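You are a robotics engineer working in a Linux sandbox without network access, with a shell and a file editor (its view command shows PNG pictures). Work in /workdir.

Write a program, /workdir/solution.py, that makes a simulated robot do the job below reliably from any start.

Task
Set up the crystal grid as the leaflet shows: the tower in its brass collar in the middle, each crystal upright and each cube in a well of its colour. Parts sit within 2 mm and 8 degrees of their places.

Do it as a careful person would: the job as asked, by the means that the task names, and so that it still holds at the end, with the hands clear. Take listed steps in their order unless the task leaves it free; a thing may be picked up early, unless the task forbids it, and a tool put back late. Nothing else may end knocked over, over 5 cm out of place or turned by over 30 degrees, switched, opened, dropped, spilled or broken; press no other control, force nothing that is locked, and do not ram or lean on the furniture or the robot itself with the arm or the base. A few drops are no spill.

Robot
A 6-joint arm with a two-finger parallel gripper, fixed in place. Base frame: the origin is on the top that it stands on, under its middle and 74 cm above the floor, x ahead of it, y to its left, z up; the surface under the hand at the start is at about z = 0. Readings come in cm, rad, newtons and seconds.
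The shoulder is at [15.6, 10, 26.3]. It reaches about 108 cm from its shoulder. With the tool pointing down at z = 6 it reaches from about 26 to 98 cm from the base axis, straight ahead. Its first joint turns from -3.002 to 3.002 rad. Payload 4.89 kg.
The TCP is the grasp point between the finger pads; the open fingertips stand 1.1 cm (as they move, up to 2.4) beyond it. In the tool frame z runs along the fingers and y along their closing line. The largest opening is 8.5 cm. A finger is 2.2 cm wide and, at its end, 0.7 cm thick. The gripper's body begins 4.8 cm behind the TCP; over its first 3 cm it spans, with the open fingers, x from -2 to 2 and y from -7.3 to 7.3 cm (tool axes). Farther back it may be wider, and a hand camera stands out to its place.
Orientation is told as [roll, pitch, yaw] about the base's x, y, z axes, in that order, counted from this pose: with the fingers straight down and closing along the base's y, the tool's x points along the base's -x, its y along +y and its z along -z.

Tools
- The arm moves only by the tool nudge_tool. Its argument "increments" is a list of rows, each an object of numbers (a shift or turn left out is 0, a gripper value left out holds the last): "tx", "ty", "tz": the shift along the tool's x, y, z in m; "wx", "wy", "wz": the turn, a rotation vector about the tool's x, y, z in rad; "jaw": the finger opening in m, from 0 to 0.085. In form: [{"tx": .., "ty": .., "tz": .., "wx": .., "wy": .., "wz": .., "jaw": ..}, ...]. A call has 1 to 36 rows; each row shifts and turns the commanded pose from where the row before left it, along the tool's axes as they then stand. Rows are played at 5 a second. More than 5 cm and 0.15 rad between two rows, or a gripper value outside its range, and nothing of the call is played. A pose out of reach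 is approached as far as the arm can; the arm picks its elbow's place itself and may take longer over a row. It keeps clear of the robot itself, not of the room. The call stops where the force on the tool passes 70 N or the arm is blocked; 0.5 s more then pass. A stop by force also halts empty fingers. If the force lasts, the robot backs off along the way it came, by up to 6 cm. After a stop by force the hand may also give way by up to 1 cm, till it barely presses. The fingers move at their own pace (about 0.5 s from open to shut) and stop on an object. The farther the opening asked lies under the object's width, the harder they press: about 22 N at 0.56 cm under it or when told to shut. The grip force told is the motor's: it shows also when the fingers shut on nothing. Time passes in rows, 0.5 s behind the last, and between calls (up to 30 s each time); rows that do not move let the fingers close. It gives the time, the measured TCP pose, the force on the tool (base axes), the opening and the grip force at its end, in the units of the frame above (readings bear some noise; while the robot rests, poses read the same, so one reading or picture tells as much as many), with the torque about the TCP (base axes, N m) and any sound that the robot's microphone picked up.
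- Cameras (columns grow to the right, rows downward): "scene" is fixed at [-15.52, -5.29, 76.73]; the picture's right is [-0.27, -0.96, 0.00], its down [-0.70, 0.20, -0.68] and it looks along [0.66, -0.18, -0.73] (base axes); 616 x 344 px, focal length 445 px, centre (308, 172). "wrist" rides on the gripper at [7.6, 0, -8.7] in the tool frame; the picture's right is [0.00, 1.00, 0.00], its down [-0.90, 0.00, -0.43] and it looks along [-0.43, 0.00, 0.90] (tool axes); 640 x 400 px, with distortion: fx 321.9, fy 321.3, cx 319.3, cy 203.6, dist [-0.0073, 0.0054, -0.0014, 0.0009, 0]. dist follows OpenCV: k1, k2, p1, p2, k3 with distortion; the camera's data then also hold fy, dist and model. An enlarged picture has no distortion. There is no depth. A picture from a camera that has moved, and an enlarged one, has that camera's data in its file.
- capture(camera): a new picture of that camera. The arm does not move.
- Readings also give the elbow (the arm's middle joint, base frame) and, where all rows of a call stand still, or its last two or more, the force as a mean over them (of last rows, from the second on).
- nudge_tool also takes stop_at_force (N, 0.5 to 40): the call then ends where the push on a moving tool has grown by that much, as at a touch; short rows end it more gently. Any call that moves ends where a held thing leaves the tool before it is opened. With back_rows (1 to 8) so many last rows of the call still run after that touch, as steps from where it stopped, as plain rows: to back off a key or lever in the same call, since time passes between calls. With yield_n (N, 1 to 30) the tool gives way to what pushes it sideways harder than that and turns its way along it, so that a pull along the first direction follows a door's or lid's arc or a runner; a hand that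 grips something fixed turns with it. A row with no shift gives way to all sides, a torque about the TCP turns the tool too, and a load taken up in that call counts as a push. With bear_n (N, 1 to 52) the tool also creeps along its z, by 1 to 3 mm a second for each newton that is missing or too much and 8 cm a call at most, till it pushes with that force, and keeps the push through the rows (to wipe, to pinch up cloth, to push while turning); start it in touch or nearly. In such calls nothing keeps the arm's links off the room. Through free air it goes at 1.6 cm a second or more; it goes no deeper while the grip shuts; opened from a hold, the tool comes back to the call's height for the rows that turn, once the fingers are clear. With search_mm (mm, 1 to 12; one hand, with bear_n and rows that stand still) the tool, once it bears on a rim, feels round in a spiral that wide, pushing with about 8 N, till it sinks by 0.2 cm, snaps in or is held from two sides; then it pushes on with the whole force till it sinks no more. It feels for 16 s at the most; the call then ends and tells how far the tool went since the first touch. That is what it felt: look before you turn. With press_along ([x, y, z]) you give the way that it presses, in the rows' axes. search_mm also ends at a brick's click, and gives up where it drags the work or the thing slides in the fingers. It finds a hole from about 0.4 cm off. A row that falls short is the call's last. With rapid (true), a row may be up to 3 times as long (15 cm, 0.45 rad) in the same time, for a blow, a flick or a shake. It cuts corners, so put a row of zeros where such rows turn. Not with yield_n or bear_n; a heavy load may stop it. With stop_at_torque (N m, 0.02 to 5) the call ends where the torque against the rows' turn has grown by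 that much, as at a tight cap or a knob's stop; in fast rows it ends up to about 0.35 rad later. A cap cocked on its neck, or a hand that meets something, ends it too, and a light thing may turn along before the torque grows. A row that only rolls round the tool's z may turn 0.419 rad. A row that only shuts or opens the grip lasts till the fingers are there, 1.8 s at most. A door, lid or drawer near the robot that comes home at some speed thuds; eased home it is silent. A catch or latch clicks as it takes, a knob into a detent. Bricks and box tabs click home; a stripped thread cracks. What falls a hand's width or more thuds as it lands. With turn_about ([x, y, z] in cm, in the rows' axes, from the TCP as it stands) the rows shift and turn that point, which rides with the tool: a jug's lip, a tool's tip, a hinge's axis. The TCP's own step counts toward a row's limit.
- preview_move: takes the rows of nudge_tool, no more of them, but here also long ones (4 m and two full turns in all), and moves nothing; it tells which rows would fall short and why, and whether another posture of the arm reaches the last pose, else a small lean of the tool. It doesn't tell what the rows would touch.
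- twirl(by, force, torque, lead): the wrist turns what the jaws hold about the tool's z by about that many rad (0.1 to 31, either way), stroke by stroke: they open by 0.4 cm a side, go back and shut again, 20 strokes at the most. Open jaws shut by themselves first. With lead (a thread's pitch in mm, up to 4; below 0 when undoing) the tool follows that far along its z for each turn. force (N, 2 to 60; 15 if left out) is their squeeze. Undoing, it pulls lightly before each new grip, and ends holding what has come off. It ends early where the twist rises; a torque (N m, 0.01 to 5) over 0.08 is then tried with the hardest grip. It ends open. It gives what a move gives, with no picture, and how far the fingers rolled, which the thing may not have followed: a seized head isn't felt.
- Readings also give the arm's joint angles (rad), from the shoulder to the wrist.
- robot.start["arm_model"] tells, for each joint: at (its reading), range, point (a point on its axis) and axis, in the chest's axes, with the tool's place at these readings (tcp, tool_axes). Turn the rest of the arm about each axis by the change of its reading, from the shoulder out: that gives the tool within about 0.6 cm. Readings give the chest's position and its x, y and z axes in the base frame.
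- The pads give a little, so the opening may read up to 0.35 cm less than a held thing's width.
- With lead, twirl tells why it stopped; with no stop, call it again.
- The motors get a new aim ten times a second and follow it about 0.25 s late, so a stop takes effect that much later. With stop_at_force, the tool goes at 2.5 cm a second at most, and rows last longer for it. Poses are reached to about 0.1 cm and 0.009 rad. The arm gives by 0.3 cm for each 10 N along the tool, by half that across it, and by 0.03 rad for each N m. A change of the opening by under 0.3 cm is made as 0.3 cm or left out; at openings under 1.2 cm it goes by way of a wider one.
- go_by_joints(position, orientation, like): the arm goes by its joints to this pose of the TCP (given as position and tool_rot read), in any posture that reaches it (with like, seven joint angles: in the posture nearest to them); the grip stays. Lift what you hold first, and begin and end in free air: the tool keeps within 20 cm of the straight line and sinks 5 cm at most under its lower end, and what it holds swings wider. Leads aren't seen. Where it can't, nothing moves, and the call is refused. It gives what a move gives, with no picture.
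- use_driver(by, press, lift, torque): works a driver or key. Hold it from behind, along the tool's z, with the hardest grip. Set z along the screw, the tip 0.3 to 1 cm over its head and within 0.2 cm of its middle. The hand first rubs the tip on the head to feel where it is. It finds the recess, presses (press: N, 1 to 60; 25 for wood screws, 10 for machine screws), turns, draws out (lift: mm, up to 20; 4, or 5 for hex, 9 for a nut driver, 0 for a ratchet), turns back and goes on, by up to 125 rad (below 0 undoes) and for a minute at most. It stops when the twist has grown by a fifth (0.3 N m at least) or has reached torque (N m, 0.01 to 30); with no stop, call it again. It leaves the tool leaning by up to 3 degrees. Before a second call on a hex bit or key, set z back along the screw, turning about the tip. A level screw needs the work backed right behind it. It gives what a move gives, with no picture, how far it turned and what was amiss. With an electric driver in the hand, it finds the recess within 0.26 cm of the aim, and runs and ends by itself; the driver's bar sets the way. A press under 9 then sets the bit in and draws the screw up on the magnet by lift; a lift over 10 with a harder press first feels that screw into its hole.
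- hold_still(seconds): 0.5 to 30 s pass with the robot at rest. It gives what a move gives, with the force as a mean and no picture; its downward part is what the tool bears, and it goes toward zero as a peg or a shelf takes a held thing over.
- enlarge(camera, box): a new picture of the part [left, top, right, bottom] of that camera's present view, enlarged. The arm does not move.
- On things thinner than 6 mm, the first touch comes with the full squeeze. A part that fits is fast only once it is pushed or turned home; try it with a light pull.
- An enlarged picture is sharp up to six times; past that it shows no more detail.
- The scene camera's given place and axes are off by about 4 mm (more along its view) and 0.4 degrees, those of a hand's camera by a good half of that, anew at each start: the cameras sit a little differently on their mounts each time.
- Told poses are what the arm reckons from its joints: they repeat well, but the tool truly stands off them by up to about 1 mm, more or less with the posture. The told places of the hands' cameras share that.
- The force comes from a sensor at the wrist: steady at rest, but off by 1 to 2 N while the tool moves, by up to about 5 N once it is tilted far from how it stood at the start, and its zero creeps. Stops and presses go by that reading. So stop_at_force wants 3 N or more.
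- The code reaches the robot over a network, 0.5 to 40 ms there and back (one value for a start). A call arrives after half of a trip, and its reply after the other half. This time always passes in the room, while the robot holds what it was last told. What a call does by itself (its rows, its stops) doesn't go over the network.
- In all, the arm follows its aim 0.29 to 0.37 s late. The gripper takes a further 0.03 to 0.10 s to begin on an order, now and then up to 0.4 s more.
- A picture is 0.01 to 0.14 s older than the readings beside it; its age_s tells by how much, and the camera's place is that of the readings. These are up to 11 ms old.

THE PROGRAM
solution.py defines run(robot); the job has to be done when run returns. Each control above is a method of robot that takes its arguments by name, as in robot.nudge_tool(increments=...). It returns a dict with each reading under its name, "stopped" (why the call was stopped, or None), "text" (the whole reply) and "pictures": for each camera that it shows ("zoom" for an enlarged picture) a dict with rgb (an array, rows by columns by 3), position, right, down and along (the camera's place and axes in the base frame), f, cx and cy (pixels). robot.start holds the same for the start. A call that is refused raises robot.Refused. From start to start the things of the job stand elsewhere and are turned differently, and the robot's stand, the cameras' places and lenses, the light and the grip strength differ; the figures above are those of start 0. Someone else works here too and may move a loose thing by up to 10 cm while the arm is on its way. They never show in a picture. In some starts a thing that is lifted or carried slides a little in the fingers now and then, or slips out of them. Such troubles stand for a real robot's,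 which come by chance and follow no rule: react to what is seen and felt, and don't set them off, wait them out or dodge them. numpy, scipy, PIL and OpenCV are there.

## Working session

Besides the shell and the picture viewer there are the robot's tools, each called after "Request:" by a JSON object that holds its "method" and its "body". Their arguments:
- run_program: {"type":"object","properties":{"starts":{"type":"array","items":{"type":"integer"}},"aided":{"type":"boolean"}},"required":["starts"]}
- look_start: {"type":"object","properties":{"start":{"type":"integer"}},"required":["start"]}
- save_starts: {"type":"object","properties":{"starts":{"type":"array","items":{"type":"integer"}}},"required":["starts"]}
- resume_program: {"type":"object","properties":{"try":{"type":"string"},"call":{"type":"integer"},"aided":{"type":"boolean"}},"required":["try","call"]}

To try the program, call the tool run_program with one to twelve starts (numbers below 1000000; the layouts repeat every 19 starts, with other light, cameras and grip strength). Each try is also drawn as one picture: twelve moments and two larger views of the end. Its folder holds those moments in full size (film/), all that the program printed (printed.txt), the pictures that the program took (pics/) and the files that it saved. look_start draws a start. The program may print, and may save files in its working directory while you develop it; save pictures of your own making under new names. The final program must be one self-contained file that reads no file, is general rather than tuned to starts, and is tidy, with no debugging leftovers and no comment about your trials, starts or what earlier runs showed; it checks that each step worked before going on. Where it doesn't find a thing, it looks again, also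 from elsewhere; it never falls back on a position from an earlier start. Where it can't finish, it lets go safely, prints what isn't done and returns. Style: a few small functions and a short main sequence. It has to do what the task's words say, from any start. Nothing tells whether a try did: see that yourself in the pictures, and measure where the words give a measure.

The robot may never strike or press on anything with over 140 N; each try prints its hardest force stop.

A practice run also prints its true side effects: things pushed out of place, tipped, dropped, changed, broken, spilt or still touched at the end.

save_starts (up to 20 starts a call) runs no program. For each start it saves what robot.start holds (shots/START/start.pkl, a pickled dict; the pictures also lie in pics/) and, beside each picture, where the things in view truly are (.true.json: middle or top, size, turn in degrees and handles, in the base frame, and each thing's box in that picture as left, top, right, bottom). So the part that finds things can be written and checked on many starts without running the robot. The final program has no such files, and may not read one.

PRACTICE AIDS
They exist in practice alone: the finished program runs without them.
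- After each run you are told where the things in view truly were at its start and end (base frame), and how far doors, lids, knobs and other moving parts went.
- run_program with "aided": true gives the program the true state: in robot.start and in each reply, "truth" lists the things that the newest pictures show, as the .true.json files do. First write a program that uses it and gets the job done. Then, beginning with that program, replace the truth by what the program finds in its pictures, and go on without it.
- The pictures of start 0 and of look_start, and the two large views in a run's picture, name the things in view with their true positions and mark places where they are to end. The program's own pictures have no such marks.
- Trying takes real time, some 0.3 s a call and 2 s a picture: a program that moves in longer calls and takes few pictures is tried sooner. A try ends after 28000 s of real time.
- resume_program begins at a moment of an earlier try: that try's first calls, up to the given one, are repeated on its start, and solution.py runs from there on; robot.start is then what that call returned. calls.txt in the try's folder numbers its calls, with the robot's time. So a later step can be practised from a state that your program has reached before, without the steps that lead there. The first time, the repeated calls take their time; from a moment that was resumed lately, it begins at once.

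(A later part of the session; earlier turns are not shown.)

```bash
cd /workdir && cat src/30_plate.py src/40_parts.py
```

```text
# ---------------------------------------------------------------- the plate

TINTS = {'brass': (0.27, -0.75), 'white': (0.12, -0.16), 'purple': (0.65, 0.8), 'pink': (0.54, 0.08),
         'red': (1.25, -0.23), 'orange': (0.7, -1.18), 'yellow': (0.21, -1.38), 'green': (-0.68, -0.67),
         'teal': (-0.82, -0.1), 'blue': (-0.28, 0.65)}


def search_plate(view, middle, span, cell=0.4):
    """The level pose near middle where the picture best shows the coloured rings, and how well (0 to 1)."""
    steps = np.arange(-span, span, cell)
    grid = np.stack(np.broadcast_arrays(middle[0] + steps, middle[1] + steps[:, None], PLATE_TOP), -1)
    tints = tint(view.colours(grid))
    shown = view.shows(grid)
    likeness = {}
    for colour in {well.colour for well in RINGED[1:]}:
        ideal = np.array(TINTS[colour], np.float32)
        cast = tints - np.float32([0.1, -0.1])
        alike = (unit(cast) @ unit(ideal - np.float32([0.1, -0.1])) > 0.9) & (np.linalg.norm(cast, axis=-1) > 0.25)
        alike = (alike & shown).astype(np.float32)
        near, far = (cv2.blur(alike, (round(size / cell) | 1,) * 2) for size in (4, 9))
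        likeness[colour] = np.clip(near - far, 0, 0.15) / 0.15
    pad, best = round(PLATE_RADIUS / cell), (-1, None)
    likeness = {colour: np.pad(image, pad) for colour, image in likeness.items()}
    for yaw in np.arange(0, 360, 4) * DEG:
        total = 0
        for well in RINGED[1:]:
            i, j = pad + np.round((turn(Z * yaw) @ well.pose[0])[1::-1] / cell).astype(int)
            total = total + likeness[well.colour][i:i + len(steps), j:j + len(steps)]
        total = cv2.GaussianBlur(total, (0, 0), 1.5)
        spot = np.unravel_index(total.argmax(), total.shape)
        if total[spot] > best[0]:
            best = total[spot], (grid[spot], turn(Z * yaw))
    return best[1], best[0] / len(RINGED[1:])


def fit_plate(view, pose, boxes=(), reaches=(0.3, 0.2, 0.15, 0.1), slack=(1, 1, 0.3, 0.004, 0.004, 0.1)):
    """The plate's pose by the borders of its rings, and the share of them that the picture bears out."""
    places, turns = fit_outline(RINGS, view, pose[0][None], pose[1][None], reaches, slack, boxes=boxes)
    match = Drawing(RINGS, view, places, turns, boxes).match(0.15)
    return (places[0], turns[0]), np.sum(match.support(0.05) * match.length) / (match.length.sum() + 5)


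def lock_on_plate(view, rough, boxes=()):
    """Like fit_plate, from a pose that may be off by a cm or so."""
    starts = [(rough[0] + (dx, dy, 0), turn(Z * yaw) @ rough[1]) for dx, dy, yaw in
              itertools.product((0, -0.6, 0.6), (0, -0.6, 0.6), (0, -0.06, 0.06))]
    places, turns = fit_outline(RINGS, view, *map(np.array, zip(*starts)), (0.5, 0.4, 0.3, 0.2),
                                (1, 1, 0.1, 0.004, 0.004, 0.1), boxes=boxes)
    match = Drawing(RINGS, view, places, turns, boxes).match(0.2)
    best = np.sum(match.support(0.08) * match.length, 1).argmax()
    return fit_plate(view, (places[best], turns[best]), boxes)


def calibrate(views, poses):
    """The hand camera's mounting error and the plate's pose, from the plate as fitted in several views."""
    matches = [Drawing(RINGS, view, pose[0][None], pose[1][None]).match(0.12) for view, pose in zip(views, poses)]
    found = []
    for view, match in zip(views, matches):
        good = match.support(0.05)[0] > 0.5
        targets = match.points[0] + match.across[0] * match.offset[0][:, None]
        found.append((RINGS.points[good], to_local((view.eye, view.axes), targets[good]), match.across[0][good] @ view.axes))

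    def plate(x):
        return np.array([x[0], x[1], PLATE_TOP]), turn(Z * x[2]) @ turn(Z * yaw_of(poses[0][1]))

    def misfit(x):
        errors = [0.05 * x[3:6] / 0.25, 0.05 * x[6:] / 0.004]
        for view, (points, targets, across) in zip(views, found):
            view.set_mount(x[3:])
            local = to_local((view.eye, view.axes), to_world(plate(x), points))
            errors.append(np.sum((local - targets * local[:, 2:] / targets[:, 2:]) * across, 1))
        return np.concatenate(errors)

    x = least_squares(misfit, np.r_[poses[0][0][:2], np.zeros(7)], loss='soft_l1', f_scale=0.05).x
    misfit(x)
    return x[3:], plate(x)


def yaw_of(rotation):
    return np.arctan2(rotation[1, 0], rotation[0, 0])


# ---------------------------------------------------------------- the parts

class Ground:
    """The table, the board on it and the plate on that."""

    def __init__(self, plate):
        self.board = self.plate = plate
        foot = compose(plate, (np.array([0, 14.1, -PLATE_TOP]), turn(X * -0.505)))
        self.fixtures = STAND + [box((-21.3, 21.3), (0, 16), (0, 30.6), foot)]

    def height(self, points, margin=0.0):
        """The height of the ground under these points, with board and plate grown by margin."""
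        on_board = np.all(np.abs(to_local(self.board, points)[..., :2]) < BOARD_HALF + margin, -1)
        on_plate = np.linalg.norm((points - self.plate[0])[..., :2], axis=-1) < PLATE_RADIUS + margin
        return np.maximum(on_board * BOARD_TOP, on_plate * PLATE_TOP)

    def gap_to_walls(self, points):
        local = to_local(self.board, points)[..., :2]
        return min(np.min(local - ROOM[0]), np.min(ROOM[1] - local))

    def settle(self, shape, eye, places, turns):
        """Slides a part along the line of sight till it rests on the ground."""
        for _ in range(3):
            points = places[:, None] + shape.outline.points @ turns.transpose(0, 2, 1)
            gap = np.min(points[..., 2] - self.height(points, -0.25), 1)
            places = places + (places - eye) * (gap / np.maximum(eye[2] - places[:, 2], 1))[:, None]
        return places


def flats(shape):
    """The outward normals of the faces that a part can rest on."""
    sides = [] if shape.round else [heading(k * 2 * np.pi / shape.sides) for k in range(shape.sides)]
    return np.array([-Z] + [Z] * (shape.height < 3) + sides)


def levelled(shape, turns):
    """Each turn made level on its lowest face, and by how much it leant."""
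    normals = flats(shape) @ turns.transpose(0, 2, 1)
    lowest = normals[np.arange(len(turns)), normals[..., 2].argmin(1)]
    lean = np.arccos(np.clip(-lowest[:, 2], -1, 1))
    return turn(unit(np.cross(lowest, -Z)) * lean[:, None]) @ turns, lean


def likely_turns(shape):
    """Ways in which a part may lie about, close enough together for a fit to find the rest."""
    def spun(ways, step, whole=360):
        return [turn(Z * yaw) @ way for yaw in np.arange(0, whole, step) * DEG for way in ways]

    upright = spun([np.eye(3)], 6, 360 / shape.sides)
    if shape is CUBE:
        return upright + spun([turn(X * 0.3), turn(X * 0.55), turn(X * 0.75), turn((X + Y) * 0.3), turn((X + Y) * 0.55)], 12)
    if shape is COLLAR:
        return upright + spun([turn(X * lean) @ way for lean in (0.27, 1.57) for way in upright[::3]], 30)
    lying = turn(Y * np.pi / 2)
    return upright + spun([lying], 6) + spun([turn(Y * 1.3), turn(Y * 1.8), lying @ turn(Z * np.pi / 6)], 12)


def edge_maps(view, shrink):
    """The shrunk picture's edges, sorted by the direction across them into eight maps."""
    small = cv2.GaussianBlur(cv2.resize(view.rgb, None, fx=shrink, fy=shrink, interpolation=cv2.INTER_AREA), (0, 0), 0.6)
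    dy, dx = np.gradient(small, axis=(0, 1))
    brightness = small.mean(-1, keepdims=True)
    slopes = np.array([contrast(dx * np.cos(a) + dy * np.sin(a), brightness) for a in np.arange(8) * np.pi / 8], np.float32)
    clear = np.maximum(slopes - 2 * np.roll(slopes, 4, axis=0), 0)
    clear = [np.maximum(image - 0.7 * cv2.blur(image, (9, 9)), 0) for image in clear]
    return np.array([cv2.GaussianBlur(cv2.dilate(image / (image + 0.025), np.ones((2, 2))), (0, 0), 0.6) for image in clear])


def edge_weights(drawing):
    """What a point adds to the evidence for a pose when it lies on an edge, and what it costs anyway."""
    return drawing.length * np.where(drawing.rim, 1, 0.7), drawing.length * np.where(drawing.rim, 0.45, 0.18)


def search_part(shape, view, places, turns, span, boxes=()):
    """Shifts each pose across the picture, by up to span, to where it best matches the edges. Best first."""
    shrink = 12 / view.scale(places[0])
    reach = round(12 * span)
    maps = np.pad(edge_maps(view, shrink), ((0, 0), (reach, reach + 1), (reach, reach + 1)))
    windows = np.lib.stride_tricks.sliding_window_view(maps, (2 * reach + 1,) * 2, axis=(1, 2))
    drawing = Drawing(shape.outline, view, places, turns, boxes)
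    pixels = view.project(drawing.points)
    normal = view.project(drawing.points + 0.1 * drawing.across) - pixels
    bins = np.round(np.arctan2(normal[..., 1], normal[..., 0]) * 8 / np.pi).astype(int) % 8
    cells = np.round((pixels + 0.5) * shrink).astype(int)
    gain, cost = edge_weights(drawing)
    scores, shifted = [], []
    for i, seen in enumerate(drawing.seen):
        total = np.tensordot(gain[i, seen].astype(np.float32), windows[bins[i, seen], cells[i, seen, 1], cells[i, seen, 0]], 1)
        spot = np.unravel_index(total.argmax(), total.shape)
        scores.append(total[spot] - 0.6 * cost[i].sum())
        shifted.append(view.at_height(view.project(places[i]) + (np.array(spot[::-1]) - reach) / shrink, places[i, 2]))
    order = np.argsort(scores)[::-1]
    return np.array(shifted)[order], turns[order]


def rate(shape, view, places, turns, boxes=()):
    """For each pose: the evidence for it (cm of edge), and the share of its rim that the picture bears out."""
    drawing = Drawing(shape.outline, view, places, turns, boxes).match(0.12)
    support, rim = drawing.support(0.04), drawing.length * drawing.rim
    gain, cost = edge_weights(drawing)
    return np.sum(gain * support - cost, 1), np.sum(rim * support, 1) / (rim.sum(1) + 0.5)


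FINE = (0.25, 0.2, 0.15, 0.12, 0.1, 0.08)


def fit_loose_part(shape, view, pixel, ground, boxes=()):
    """The pose of a part that rests on the ground near this pixel, with its evidence and its borne-out share."""
    turns = np.array(likely_turns(shape))
    places = ground.settle(shape, view.eye, np.tile(view.at_height(pixel, 2.0), (len(turns), 1)), turns)
    places, turns = search_part(shape, view, places, turns, 0.6 + 0.4 * shape.radius, boxes)
    level = levelled(shape, turns)[1] < 0.01
    keep = np.r_[np.flatnonzero(level)[:5], np.flatnonzero(~level)[:6]]
    places, turns = ground.settle(shape, view.eye, places[keep], turns[keep]), turns[keep]
    free = fit_outline(shape.outline, view, places, turns, (0.3,) + FINE, (1, 1, 0.5, 0.3, 0.3, 0.3), boxes=boxes)
    places, turns = np.concatenate([places, free[0]]), levelled(shape, np.concatenate([turns, free[1]]))[0]
    if shape is CUBE:
        ways = np.array([np.eye(3), turn(X * np.pi / 2), turn(Y * np.pi / 2)])
        best = np.argsort(-rate(shape, view, *free, boxes)[0])[:3]
        free = np.repeat(free[0][best], 3, 0), (free[1][best][:, None] @ ways).reshape(-1, 3, 3)
        best = np.r_[:2, best + len(keep)]
        places, turns = np.repeat(places[best], 3, 0), (turns[best][:, None] @ ways).reshape(-1, 3, 3)
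    fits = []
    for (places, turns), tilt, doubt in ((places, turns), 0.005, 0), (free, 0.3, 2.5):
        places = ground.settle(shape, view.eye, places, turns)
        sunk = 0.8 if ground.height(places[0]) == PLATE_TOP else 0.1
        places, turns = fit_outline(shape.outline, view, places, turns, FINE, (1, 1, sunk, tilt, tilt, 0.3), boxes=boxes)
        evidence, share = rate(shape, view, places, turns, boxes)
        fits += zip(evidence - doubt, share, zip(places, turns))
    evidence, share, pose = max(fits, key=lambda fit: fit[0])
    return pose, evidence, share


def refit(shape, view, starts, slack, axes=np.eye(3), boxes=()):
    """Fits a part from each of these poses. Gives the places, the turns, and what rate says of them."""
    places, turns = fit_outline(shape.outline, view, *map(np.array, zip(*starts)), FINE, slack, axes, boxes)
    return places, turns, *rate(shape, view, places, turns, boxes)


def gap_to_segment(points, a, b):
    share = np.clip((points - a) @ (b - a) / ((b - a) @ (b - a)), 0, 1)
    return np.linalg.norm(points - a - share[..., None] * (b - a), axis=-1)


NEUTRAL, BOARD_TINT, TABLE_TINT = np.array([(0.02, -0.03), (0.27, -0.38), (0.42, -0.56)])
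COLOURS = list(TINTS)


def shades(colour):
    """The tints that a glossy part of this colour takes as it mirrors more or less of the lamp and the wood."""
    def light(of):
        rgb = np.exp([of[0], 0, of[1]]) ** 2.2
        return rgb / rgb.max()

    amounts = np.r_[0, np.geomspace(0.004, 4, 30)]
    own = [light(np.array(TINTS[colour]) * depth) for depth in (0.9, 1, 1.1, 1.25, 1.45)]
    mirrored = [light(NEUTRAL), light(BOARD_TINT), light(TABLE_TINT), light((NEUTRAL + BOARD_TINT) / 2)]
    logs = np.log([a + amount * b for a in own for b in mirrored for amount in amounts]) / 2.2
    return cKDTree(logs[:, ::2] - logs[:, 1:2])


SHADES = {colour: shades(colour) for colour in COLOURS}


def name_tints(tints):
    """For each tint the number of its colour."""
    gaps = [SHADES[colour].query(tints)[0] + 0.02 * np.linalg.norm(tints - TINTS[colour], axis=-1) for colour in COLOURS]
    return np.where(gap_to_segment(tints, NEUTRAL, TABLE_TINT) < 0.1, COLOURS.index('white'), np.argmin(gaps, axis=0))


def colour_of(shape, view, pose, cast):
    """Which of its shape's colours a fitted part has; None if that is not plain."""
    if shape is COLLAR:
        return 'brass'
    corners = shape.corners * 0.93
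    spots = np.vstack([(corners[:, None] * k + corners * (1 - k)).reshape(-1, 3) for k in (0.7, 0.9)])
    rgb = view.colours(to_world(pose, spots), 1.0)
    tints = tint(rgb[rgb.max(1) < 235]) - cast
    if len(tints) < 20:
        return None
    if shape is TOWER:
        return 'white' if np.median(gap_to_segment(tints, NEUTRAL, 0.8 * BOARD_TINT)) < 0.08 else None
    vivid = gap_to_segment(tints, NEUTRAL, TABLE_TINT)
    telling = tints[vivid > max(0.5 * np.percentile(vivid, 90), 0.08)]
    if len(telling) < 8:
        return None
    gaps = sorted((np.mean(SHADES[colour].query(telling)[0]), colour) for colour in COLOURS if SHAPES[colour] is shape)
    best, second = gaps[0][0], gaps[1][0] if len(gaps) > 1 else 1
    return gaps[0][1] if best < 0.2 and second > max(1.5 * best + 0.02, 3 * best - 0.15) else None


def silhouette(view, points, grow=0.0):
    """A mask of the picture within the hull of these points, grown by so many cm."""
    mask = np.zeros(view.rgb.shape[:2], np.uint8)
    hull = cv2.convexHull(np.clip(view.project(points), -5000, 5000).round().astype(np.int32))
    cv2.fillConvexPoly(mask, hull, 1)
    if grow:
        cv2.polylines(mask, [hull], True, 1, min(round(2 * grow * view.scale(points[0])) + 1, 50))
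    return mask > 0


def foreground(view, ground, boxes, cast):
    """Masks of where the work area is in plain sight, and of what there is neither wood nor print."""
    coarse = np.stack(np.meshgrid(np.arange(2, view.size[0], 4), np.arange(2, view.size[1] + 2, 4)), -1)
    spots = view.at_height(coarse, 0.1)
    local = to_local(ground.board, spots)
    plain = (np.abs(local[..., 0]) < 60) & (np.abs(local[..., 1] + 7) < 39) & ~behind(boxes, view.eye, spots)
    plain &= np.linalg.norm(spots - view.eye, axis=-1) < 65

    def enlarged(mask):
        return cv2.resize(mask.astype(np.uint8), None, fx=4, fy=4, interpolation=cv2.INTER_NEAREST)[:view.size[1]] > 0

    plain = enlarged(cv2.erode(plain.astype(np.uint8), np.ones((3, 3))))
    rgb = cv2.GaussianBlur(view.rgb, (0, 0), 1.0)
    tints, bright = tint(rgb) - cast, rgb.max(-1)
    filled = np.where(plain, bright, np.median(bright[plain]) if plain.any() else 0)
    usual = cv2.medianBlur(filled.astype(np.uint8), 101).astype(np.float32)
    odd = (gap_to_segment(tints, 0.9 * BOARD_TINT, TABLE_TINT) > 0.13) & (bright > 25)
    vivid = gap_to_segment(tints, NEUTRAL, TABLE_TINT)
    odd &= (vivid > 0.16) | (bright > 0.75 * usual)
    odd |= bright > np.minimum(1.9 * usual, 248)
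    disc = np.vstack([polygon(32, PLATE_RADIUS, z) for z in (0, BOARD_TOP - PLATE_TOP)])
    on_plate = silhouette(view, to_world(ground.plate, disc), 0.2)
    if (on_plate & plain).any():
        odd &= ~on_plate | (vivid > 0.26) & (bright > 35) | (bright > 2 * np.median(bright[on_plate & plain]) + 20)
        for well in RINGED:
            outer, inner = (to_world(ground.plate, ring(well, share)) for share in (1.6, -0.6))
            odd &= ~silhouette(view, outer) | silhouette(view, inner)
    return plain, odd & plain, tints


def blobs(view, mask, tints):
    """(colour, pixel) of each patch of one colour in the mask that is big enough for a part, largest first."""
    mask = cv2.morphologyEx(mask.astype(np.uint8), cv2.MORPH_OPEN, np.ones((4, 4))) > 0
    names = np.full(mask.shape, -1)
    names[mask] = name_tints(tints[mask])
    found = []
    for number, colour in enumerate(COLOURS):
        patches = cv2.morphologyEx((names == number).astype(np.uint8), cv2.MORPH_CLOSE, np.ones((5, 5)))
        _, _, stats, middles = cv2.connectedComponentsWithStats(patches)
        for stat, middle in zip(stats[1:], middles[1:]):
            area = stat[4] / view.scale(view.at_height(middle, 2.0)) ** 2
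            if 0.8 < area < 70:
                found.append((area, colour, middle))
    return [(colour, middle) for _, colour, middle in sorted(found, key=lambda blob: -blob[0])]
```

```bash
cd /workdir && cat src/50_world.py src/60_arm.py
```

```text
# ---------------------------------------------------------------- what stands where

class Part:
    def __init__(self, colour, pose):
        self.colour, self.shape, self.pose = colour, SHAPES[colour], pose
        self.well = None
        self.tries = 0

    def box(self):
        return self.pose, self.shape.half

    def corners(self):
        return to_world(self.pose, self.shape.corners)


class World:
    def __init__(self, plate):
        self.ground = Ground(plate)
        self.parts, self.lost = [], []
        self.bumps = []

    def loose(self, colours=COLOURS):
        return [part for part in self.parts if part.well is None and part.colour in colours]

    def seated_in(self, well):
        return next((part for part in self.parts if part.well is well), None)

    def missing(self):
        """The colours of which a part is not accounted for."""
        have = [part.colour for part in self.parts]
        return {colour for colour in COLOURS if have.count(colour) < STOCK[colour]}

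    def lose(self, parts):
        """Forgets where these parts are."""
        self.parts = [part for part in self.parts if part not in parts]
        self.lost = self.lost + list(parts)

    def put(self, part, pose, well=None):
        """Takes back a part that was in the hand."""
        part.pose, part.well = (self.seat(well)[0] if well else pose[0], pose[1]), well
        self.lost.remove(part)
        self.parts.append(part)

    def add(self, new, just_seen=()):
        """Takes in a part that was seen; it replaces a loose one in the same place, or one of its colour too many."""
        def distance(part):
            return np.linalg.norm(part.pose[0] - new.pose[0])

        seated = [part for part in self.parts if part.well]
        if any(distance(part) < 1.5 for part in seated) or [p.colour for p in seated].count(new.colour) == STOCK[new.colour]:
            return
        self.lose([part for part in self.loose() if distance(part) < 1.5])
        if new.colour not in self.missing():
            self.lose([min(self.loose([new.colour]), key=lambda part: (part in just_seen, distance(part)))])
        earlier = min((part for part in self.lost if part.colour == new.colour), key=distance, default=None)
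        new.pose = new.pose[0], self.attitude(new, earlier)
        if earlier:
            new.tries = earlier.tries
            self.lost.remove(earlier)
        self.parts.append(new)

    def attitude(self, part, earlier):
        """Of the turns in which a part looks as it does, the likeliest.

        A cube's two ends look alike: its top is where it was before, else up, else away from the board it fell off."""
        place, rotation = part.pose
        if part.shape is CUBE and earlier and earlier.tries and np.linalg.norm(place - earlier.pose[0]) < 0.8:
            return nearest_turn(rotation, CUBE_TURNS, earlier.pose[1])
        if part.shape is CUBE:
            local = to_local(self.ground.board, place)[:2]
            outward = self.ground.board[1][:, :2] @ (np.sign(local) * np.exp(np.abs(local) - BOARD_HALF))
            top = earlier.pose[1][:, 2] if earlier else Z
            if rotation[:, 2] @ (top if abs(rotation[:, 2] @ top) > 0.7 else 2 * Z + unit(outward)) < 0:
                rotation = rotation @ turn(X * np.pi)
        return nearest_turn(rotation, part.shape.spins, earlier.pose[1]) if earlier else rotation

    def seat(self, well):
        """The pose of a part that sits in this well."""
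        place, rotation = compose(self.ground.plate, well.pose)
        collar = self.seated_in(WELLS[0])
        if well.colour == 'white' and collar:
            place, rotation = np.r_[collar.pose[0][:2], place[2]], turn(Z * yaw_of(collar.pose[1]))
        return place + Z * (SHAPES[well.colour].height / 2 - well.depth), rotation

    def clearance(self, tools, opening, but=None, load=None):
        """The least room round the hand and wrist, and round a load (shape, pose in the hand), in these tool poses.

        Empty fingertips may come close to the ground."""
        places, turns = map(np.array, zip(*tools))
        own, boxes = hand_points(opening), hand_boxes(opening)
        if load:
            own, boxes = np.vstack([own, to_world(load[1], load[0].corners)]), boxes + [(load[1], load[0].half)]
        points = places[:, None] + own @ turns.transpose(0, 2, 1)
        above = points[..., 2] - self.ground.height(points, 0.2) - 0.12
        if not load:
            above[(above > 0) & are_tips(own)] += 1.2
        joints = np.array([Posture(tool).joints for tool in tools])
        gaps = [above.min(), gap_to_boxes(self.ground.fixtures, points).min() - 0.5, self.ground.gap_to_walls(points),
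                gap_to_boxes(self.ground.fixtures[:1] + self.ground.fixtures[3:], joints).min() - 7,
                joints[..., 2].min() - 9, self.ground.gap_to_walls(joints) - 7.5]
        others = [to_world(part.pose, part.shape.skin) for part in self.parts if part is not but]
        if others:
            local = ((np.vstack(others) - places[:, None]) @ turns).reshape(-1, 3)
            near = local[np.all(np.abs(local - (2, 0, -4)) < (10, 9.5, 15), axis=1)]
            gaps.append(gap_to_boxes(boxes, near).min(initial=2))
        return min(gaps)

    def is_free(self, well, but=None):
        """Whether no loose part lies in or over a well."""
        seat, shape = self.seat(well), SHAPES[well.colour]
        return all(gap_to_boxes([(seat, shape.half)], to_world(part.pose, part.shape.skin)).min() > 0.15
                   for part in self.loose() if part is not but)

    def bumped(self, tool):
        """Whether the hand has failed to get to a pose like this one."""
        return any(np.linalg.norm(tool[0] - bump[0]) < 4 and angle_between(tool[1], bump[1]) < 0.35 for bump in self.bumps)

    def on_plate(self, part):
        return self.ground.height(part.pose[0], 0.5) == PLATE_TOP


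def yaw_and_lean(rotation):
    """A tool's turn as a yaw and, before it, a lean (rotation vector) from pointing down."""
    quaternion = Rotation.from_matrix(rotation @ DOWN).as_quat()
    yaw = 2 * np.arctan2(quaternion[2], quaternion[3])
    return yaw, Rotation.from_matrix(turn(Z * -yaw) @ rotation @ DOWN).as_rotvec()


def way_over(start, goal, outermost, level, curved):
    """Tool poses up from start, across with the outermost points at level or higher, and down to goal."""
    (yaw, lean), (goal_yaw, goal_lean) = yaw_and_lean(start[1]), yaw_and_lean(goal[1])
    first, last = Posture(start), Posture(goal)
    wanted = (last.pan - last.roll) - (first.pan - first.roll)
    spin = wanted + (goal_yaw - yaw - wanted + np.pi) % (2 * np.pi) - np.pi
    shift = goal[0] - start[0]
    count = int(max(np.linalg.norm(shift) / 4.5, np.hypot(spin, np.linalg.norm(goal_lean - lean)) / 0.14)) + 1
    ends = [complex(*(pose[0] - SHOULDER)[:2]) for pose in (start, goal)]
    across = []
    for share in np.linspace(0, 1, count + 1):
        rotation = turn(Z * (yaw + share * spin)) @ turn(lean + share * (goal_lean - lean)) @ DOWN
        place = start[0] + share * shift
        if curved:
            spot = ends[0] * (ends[1] / ends[0]) ** share
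            place[:2] = SHOULDER[:2] + (spot.real, spot.imag)
        place[2] = max(place[2], level - (outermost @ rotation[2]).min())
        across.append((place, rotation))
    return straight(start, across[0])[:-1] + across + straight(across[-1], goal)


def straight(start, goal, step=4.5):
    """Tool poses from start (not itself) to goal, no more than a row apart."""
    twist = Rotation.from_matrix(start[1].T @ goal[1]).as_rotvec()
    count = int(np.ceil(max(np.linalg.norm(goal[0] - start[0]) / step, np.linalg.norm(twist) / 0.145) - 1e-6))
    return [(start[0] + (goal[0] - start[0]) * k / count, start[1] @ turn(twist * k / count)) for k in range(1, count + 1)]


def routes(world, start, goal, opening, load=None):
    """Clear ways from one tool pose to another, the lowest first."""
    outermost = hand_points(opening)
    if load:
        outermost = np.vstack([outermost, to_world(load[1], load[0].corners)])
    lowest = 8.5 if world.seated_in(WELLS[1]) else 11.5
    for level, curved in itertools.product((lowest, 14, 21, 30), (False, True)):
        way = way_over(start, goal, outermost, level, curved)
        flying = [pose for pose in way if min(np.linalg.norm((pose[0] - end[0])[:2]) + 9 * angle_between(pose[1], end[1])
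                                              for end in (start, goal)) > 0.01]
        if not all(Posture(pose).possible() for pose in way[1:]):
            continue
        ends = min(world.clearance([pose], opening, load=load) for pose in (start, goal))
        if flying and world.clearance(flying, opening, load=load) < np.clip(ends, 0.5, 1.2):
            continue
        if world.clearance(way, opening) > min(0.2, world.clearance([start], opening) - 0.1):
            yield way


# ---------------------------------------------------------------- moving

class Trouble(Exception):
    """A step did not work out; what is known of the parts has to be checked before going on."""


class Arm:
    """Moves the tool by poses in the base frame. aim is the pose last commanded, tool the one measured."""

    def __init__(self, robot):
        self.robot = robot
        self.read(robot.start)
        self.aim, self.opening = self.tool, 8.5

    def read(self, reply):
        self.tool = np.array(reply['position'], float), Rotation.from_euler('xyz', reply['tool_rot']).as_matrix() @ DOWN
        self.width, self.force = reply['grip_width'], np.array(reply['ft_force'], float)

    def rows(self, poses):
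        steps = [compose(inverse(a), b) for a, b in zip([self.aim] + poses, poses)]
        return [dict(zip(('tx', 'ty', 'tz', 'wx', 'wy', 'wz'),
                         np.r_[shift / 100, Rotation.from_matrix(twist).as_rotvec()].tolist())) for shift, twist in steps]

    def can_follow(self, poses):
        stride = len(poses) // 36 + 1
        try:
            reply = self.robot.preview_move(increments=self.rows(poses[::-stride][::-1]))
        except self.robot.Refused:
            return False
        return 'fall short' not in reply['text']

    def follow(self, poses, step=4.9, opening=None, **guard):
        """Goes through the poses. Tells whether it got to the last, without a stop."""
        poses = [pose for a, b in zip([self.aim] + poses, poses) for pose in straight(a, b, step)]
        poses += poses[-1:] or [self.aim]
        stopped = False
        while poses and not stopped:
            rows = self.rows(poses[:36])
            if opening is not None:
                rows[0]['jaw'], self.opening = opening / 100, opening
            reply = self.robot.nudge_tool(increments=rows, **guard)
            self.read(reply)
            self.aim, poses, stopped = poses[:36][-1], poses[36:], bool(reply['stopped'])
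        if not stopped and self.is_off(0.2):
            self.rest()
        if stopped or self.is_off(0.8):
            self.aim = self.tool
            return False
        if not guard:
            drift = Rotation.from_matrix(self.aim[1].T @ self.tool[1]).as_rotvec()
            self.aim = self.aim[0] + 0.5 * (self.tool[0] - self.aim[0]), self.aim[1] @ turn(0.3 * drift)
        return True

    def is_off(self, by):
        return np.linalg.norm(self.tool[0] - self.aim[0]) + 5 * angle_between(self.tool[1], self.aim[1]) > by

    def rest(self):
        self.read(self.robot.hold_still(seconds=0.5))

    def holds(self, shape):
        return shape.width - 0.5 < self.width < 1.2 * shape.width + 0.2

    def grip(self, opening):
        self.opening = opening
        self.read(self.robot.nudge_tool(increments=[{'jaw': opening / 100}, {'tz': 0.0}]))


def raised(pose, by):
    return pose[0] + Z * by, pose[1]


def backed(tool, by):
    return tool[0] - tool[1][:, 2] * by, tool[1]
```

```bash
cd /workdir && cat src/70_plan.py
```

```text
# ---------------------------------------------------------------- choosing grasps

HOVER = 9.0
TILTS = np.array([0, 12, -12, 24, -24, 35, -35, 45, -45, 55, -55]) * DEG
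LYING_TILTS = np.array([90, -90, 70, -70, 110, -110, 128, -128]) * DEG


def grasp(shape, tilt, skew, foot):
    """The tool in a part's frame: tilted about its closing line, that line skewed from a flat's normal,
    and the fingers ending foot above the part's base."""
    rotation = turn(Z * (skew - np.pi / 2)) @ DOWN @ turn(Y * tilt)
    middle = Z * (foot + 0.8 * max(np.cos(tilt), 0) + 1.1 * abs(np.sin(tilt)) - shape.height / 2)
    return middle - rotation[:, 2] * (fingertip(shape.width) - 0.8), rotation


def cheapest(options):
    return sorted((option for option in options if option.cost < np.inf), key=lambda option: option.cost)


def crowding(gap):
    return 4 * max(1.2 - gap, 0) ** 2


class Pick:
    """One way to take a part: hold is the tool in the part's frame, width what the fingers will read."""

    def __init__(self, world, part, hold, width):
        self.part, self.hold, self.width, self.cost = part, hold, width, np.inf
        first = self.tool()
        steep, up = -first[1][2, 2], first[1][2] * (1, 0, 1)
        if steep < 0.55 or (first[1] @ CAMERA_AXIS)[2] > -0.45 or world.bumped(backed(first, HOVER)):
            return
        for room in 1.6, 0.9:
            tips = to_world(first, np.vstack([hand_points(w)[are_tips(hand_points(w))] for w in (width, width + room)]))
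            short = max(np.max(0.22 + world.ground.height(tips, 0.25) - tips[:, 2]), 0) / np.linalg.norm(up)
            tool = to_world(first, unit(up) * short), first[1]
            if short > 0.7 or not all(Posture(backed(tool, by)).possible(0.5) for by in (0, HOVER)):
                continue
            gap = min(world.clearance([backed(tool, by) for by in (0, 2, 4.5, HOVER)], width + room, but=part),
                      world.clearance([raised(tool, by) for by in (0, 2, 5)], width, but=part))
            cost = crowding(gap) + 2.5 * np.arccos(min(steep, 1)) + 0.7 * (room < 1) + short
            if gap > 0.15 and cost < self.cost:
                self.cost, self.opening, self.hold = cost, width + room, compose(inverse(part.pose), tool)
            if gap > 0.6:
                break

    def tool(self):
        return compose(self.part.pose, self.hold)


def picks(world, part, tilts, skews, foot, ways):
    """The grasps that have room, the cheapest first. ways are the turns after which the part takes the same grasp."""
    shape = part.shape
    return cheapest(Pick(world, part, compose((np.zeros(3), way), grasp(shape, tilt, skew, foot)),
                         shape.width / (1 if shape.round else np.cos(skew)))
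                    for tilt in tilts for skew in skews for way in ways)


def placing_cost(world, part, tool):
    """How awkward it is to set a part down and let go with the tool there; infinite where it can't be done."""
    if tool[1][2, 2] > -0.55 or world.bumped(raised(tool, 6)):
        return np.inf
    if not all(Posture(pose).possible(0.5) for pose in (tool, raised(tool, 9), backed(tool, 6))):
        return np.inf
    way = [tool, raised(tool, 2), raised(tool, 5), backed(tool, 3), backed(tool, 6)]
    gap = world.clearance(way, part.shape.width + 1, but=part)
    return crowding(gap) + 2.5 * np.arccos(min(-tool[1][2, 2], 1)) if gap > 0.2 else np.inf


def swing(a, b):
    """The cost of the time that the hand takes to turn from one pose to another."""
    return 0.25 * abs(Posture(a).roll - Posture(b).roll)


class Plan:
    """Take a part and bring it to goal, which is its seat in well, or a free spot if there is no well."""

    def __init__(self, cost, pick, goal, well=None):
        self.cost, self.pick, self.goal, self.well = cost, pick, goal, well


def priced(world, tool, options, goals):
    """The cheapest few plans that join each of these picks with one of these goals (pose, well, extra cost)."""
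    plans, costs = [], {}
    for pick in options:
        found = []
        for goal, well, extra in goals:
            place = compose(goal, pick.hold)
            key = tuple(np.r_[place[0], place[1].ravel()].round(2))
            if key not in costs:
                costs[key] = placing_cost(world, pick.part, place)
            if costs[key] < np.inf:
                cost = pick.cost + costs[key] + extra + swing(tool, pick.tool()) + swing(pick.tool(), place)
                found.append(Plan(cost, pick, goal, well))
        plans += cheapest(found)[:4]
    return cheapest(plans)[:20]


def plans_for_wells(world, part, wells, tool, tilts, any_face):
    """Ways to bring a part straight into a well of its colour; with any_face, a cube with the face up that is up now."""
    shape, wells = part.shape, [well for well in wells if well.colour == part.colour]
    skews = np.array([0, 20, 40]) * DEG if shape.round else [0]
    foot = 3.0 if shape is TOWER else wells[0].depth + 0.3
    top = part.pose[1].T @ nearest_turn(part.pose[1], CUBE_TURNS, np.eye(3)) if any_face else np.eye(3)
    goals = [(compose(world.seat(well), (np.zeros(3), spin @ top.T)), well, 0) for well in wells
             if world.is_free(well, part) for spin in shape.spins]
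    return priced(world, tool, picks(world, part, tilts, skews, foot, top @ shape.spins), goals)


def free_spots(world, part, away=0.0):
    """Level places with room round them, well within reach; the handiest first."""
    ground = world.ground
    grid = np.array([(x, y, 0.0) for x in np.arange(-32, 33, 2) for y in np.arange(-30, 9, 2)])
    spots = to_world(ground.board, grid) * (1, 1, 0)
    room = 1.5 + part.shape.radius
    good = (ground.height(spots, room) == ground.height(spots, -room)) & (gap_to_boxes(STAND, spots) > 14)
    good &= np.linalg.norm((spots - ground.plate[0])[:, :2], axis=1) > PLATE_RADIUS + room + 2
    good &= np.abs(np.linalg.norm(spots - SHOULDER * X, axis=1) - 56) < 22
    distance = np.linalg.norm((spots - part.pose[0])[:, :2], axis=1)
    nearest = np.min([np.linalg.norm((spots - other.pose[0])[:, :2], axis=1) for other in world.parts if other is not part]
                     + [np.full(len(spots), 14.0)], axis=0)
    good &= (nearest > 3 + room) & (distance >= away)
    order = np.argsort(np.where(good, 0.25 * distance - nearest, np.inf))[:good.sum()]
    chosen = []
    for spot in spots[order]:
        if len(chosen) < 4 and all(np.linalg.norm((spot - other)[:2]) > 7 for other in chosen):
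            chosen.append(spot + Z * ground.height(spot))
    return chosen


def poses_on(spot, shape, rotation):
    """Poses of a part that rests on a spot, in this attitude but facing any way."""
    level = levelled(shape, rotation[None])[0][0]
    place = spot - Z * (shape.corners @ level[2]).min()
    return [(place, turn(Z * yaw) @ level) for yaw in np.arange(0, 360, 30) * DEG]


def standing_picks(world, part):
    """The grasps in which a part can be stood on its base."""
    shape = part.shape
    found = picks(world, part, TILTS, np.array([0, 30]) * DEG if shape.sides == 6 else [0],
                  max(0.3, shape.height / 2 - 2.2), shape.spins)
    return [pick for pick in found if to_world(pick.hold, hand_points(pick.width + 1))[:, 2].min() > -shape.height / 2]


def plans_to_stand(world, part, tool, away=0.0):
    """Ways to stand a part upright on a free spot."""
    goals = [(pose, None, 0.3 * rank) for rank, spot in enumerate(free_spots(world, part, away))
             for pose in poses_on(spot, part.shape, np.eye(3))]
    return priced(world, tool, standing_picks(world, part)[:5], goals)


def plans_to_shift(world, part, tool, away):
    """Ways to lay a part, as it lies, on a free spot from which it can be stood up."""
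    shape, goals = part.shape, []
    for rank, spot in enumerate(free_spots(world, part, away)[:3]):
        for pose in poses_on(spot, shape, part.pose[1]):
            then, parts = Part(part.colour, pose), world.parts
            world.parts = [other for other in parts if other is not part]
            goals += [(pose, None, 0.3 * rank + pick.cost) for pick in standing_picks(world, then)[:1]]
            world.parts = parts
    skews = np.array([0, 30]) * DEG if shape.sides == 6 else [0]
    tilts, ways = (TILTS, CUBE_TURNS) if shape is CUBE else (np.r_[TILTS, LYING_TILTS], shape.spins)
    return priced(world, tool, picks(world, part, tilts, skews, max(0.6, shape.height / 2 - 1.6), ways)[:6], goals)


def plans_for(world, parts, wells, tool):
    """Ways to get on with filling these wells, the most direct first."""
    middle = world.ground.plate[0]
    parts = sorted(parts, key=lambda part: (part.tries - 3 * world.on_plate(part), np.linalg.norm(part.pose[0] - middle)))
    awkward = []
    for part in parts:
        plans = []
        for tilts, limit in (TILTS[:1], 3), (TILTS[1:5], 3), (TILTS[5:], 4):
            plans = cheapest(plans + plans_for_wells(world, part, wells, tool, tilts, part.shape is CUBE and part.tries > 4))
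            yield from (plan for plan in plans if plan.cost < limit)
            plans = [plan for plan in plans if plan.cost >= limit]
        awkward += plans
    lying = [part for part in parts if part.pose[1][2, 2] < 0.7]
    for part in lying:
        yield from plans_to_stand(world, part, tool)
    for part in lying:
        yield from plans_to_shift(world, part, tool, 4)
    yield from cheapest(awkward)
    for part in parts:
        yield from plans_for_wells(world, part, wells, tool, TILTS, True) if part.shape is CUBE else ()
        yield from plans_to_stand(world, part, tool, 6)
    for other in world.loose():
        if other.tries < 4 and (world.on_plate(other) or any(0 < np.linalg.norm(other.pose[0] - p.pose[0]) < 9 for p in parts)):
            yield from plans_to_stand(world, other, tool, 12)
            yield from plans_to_shift(world, other, tool, 12)
```

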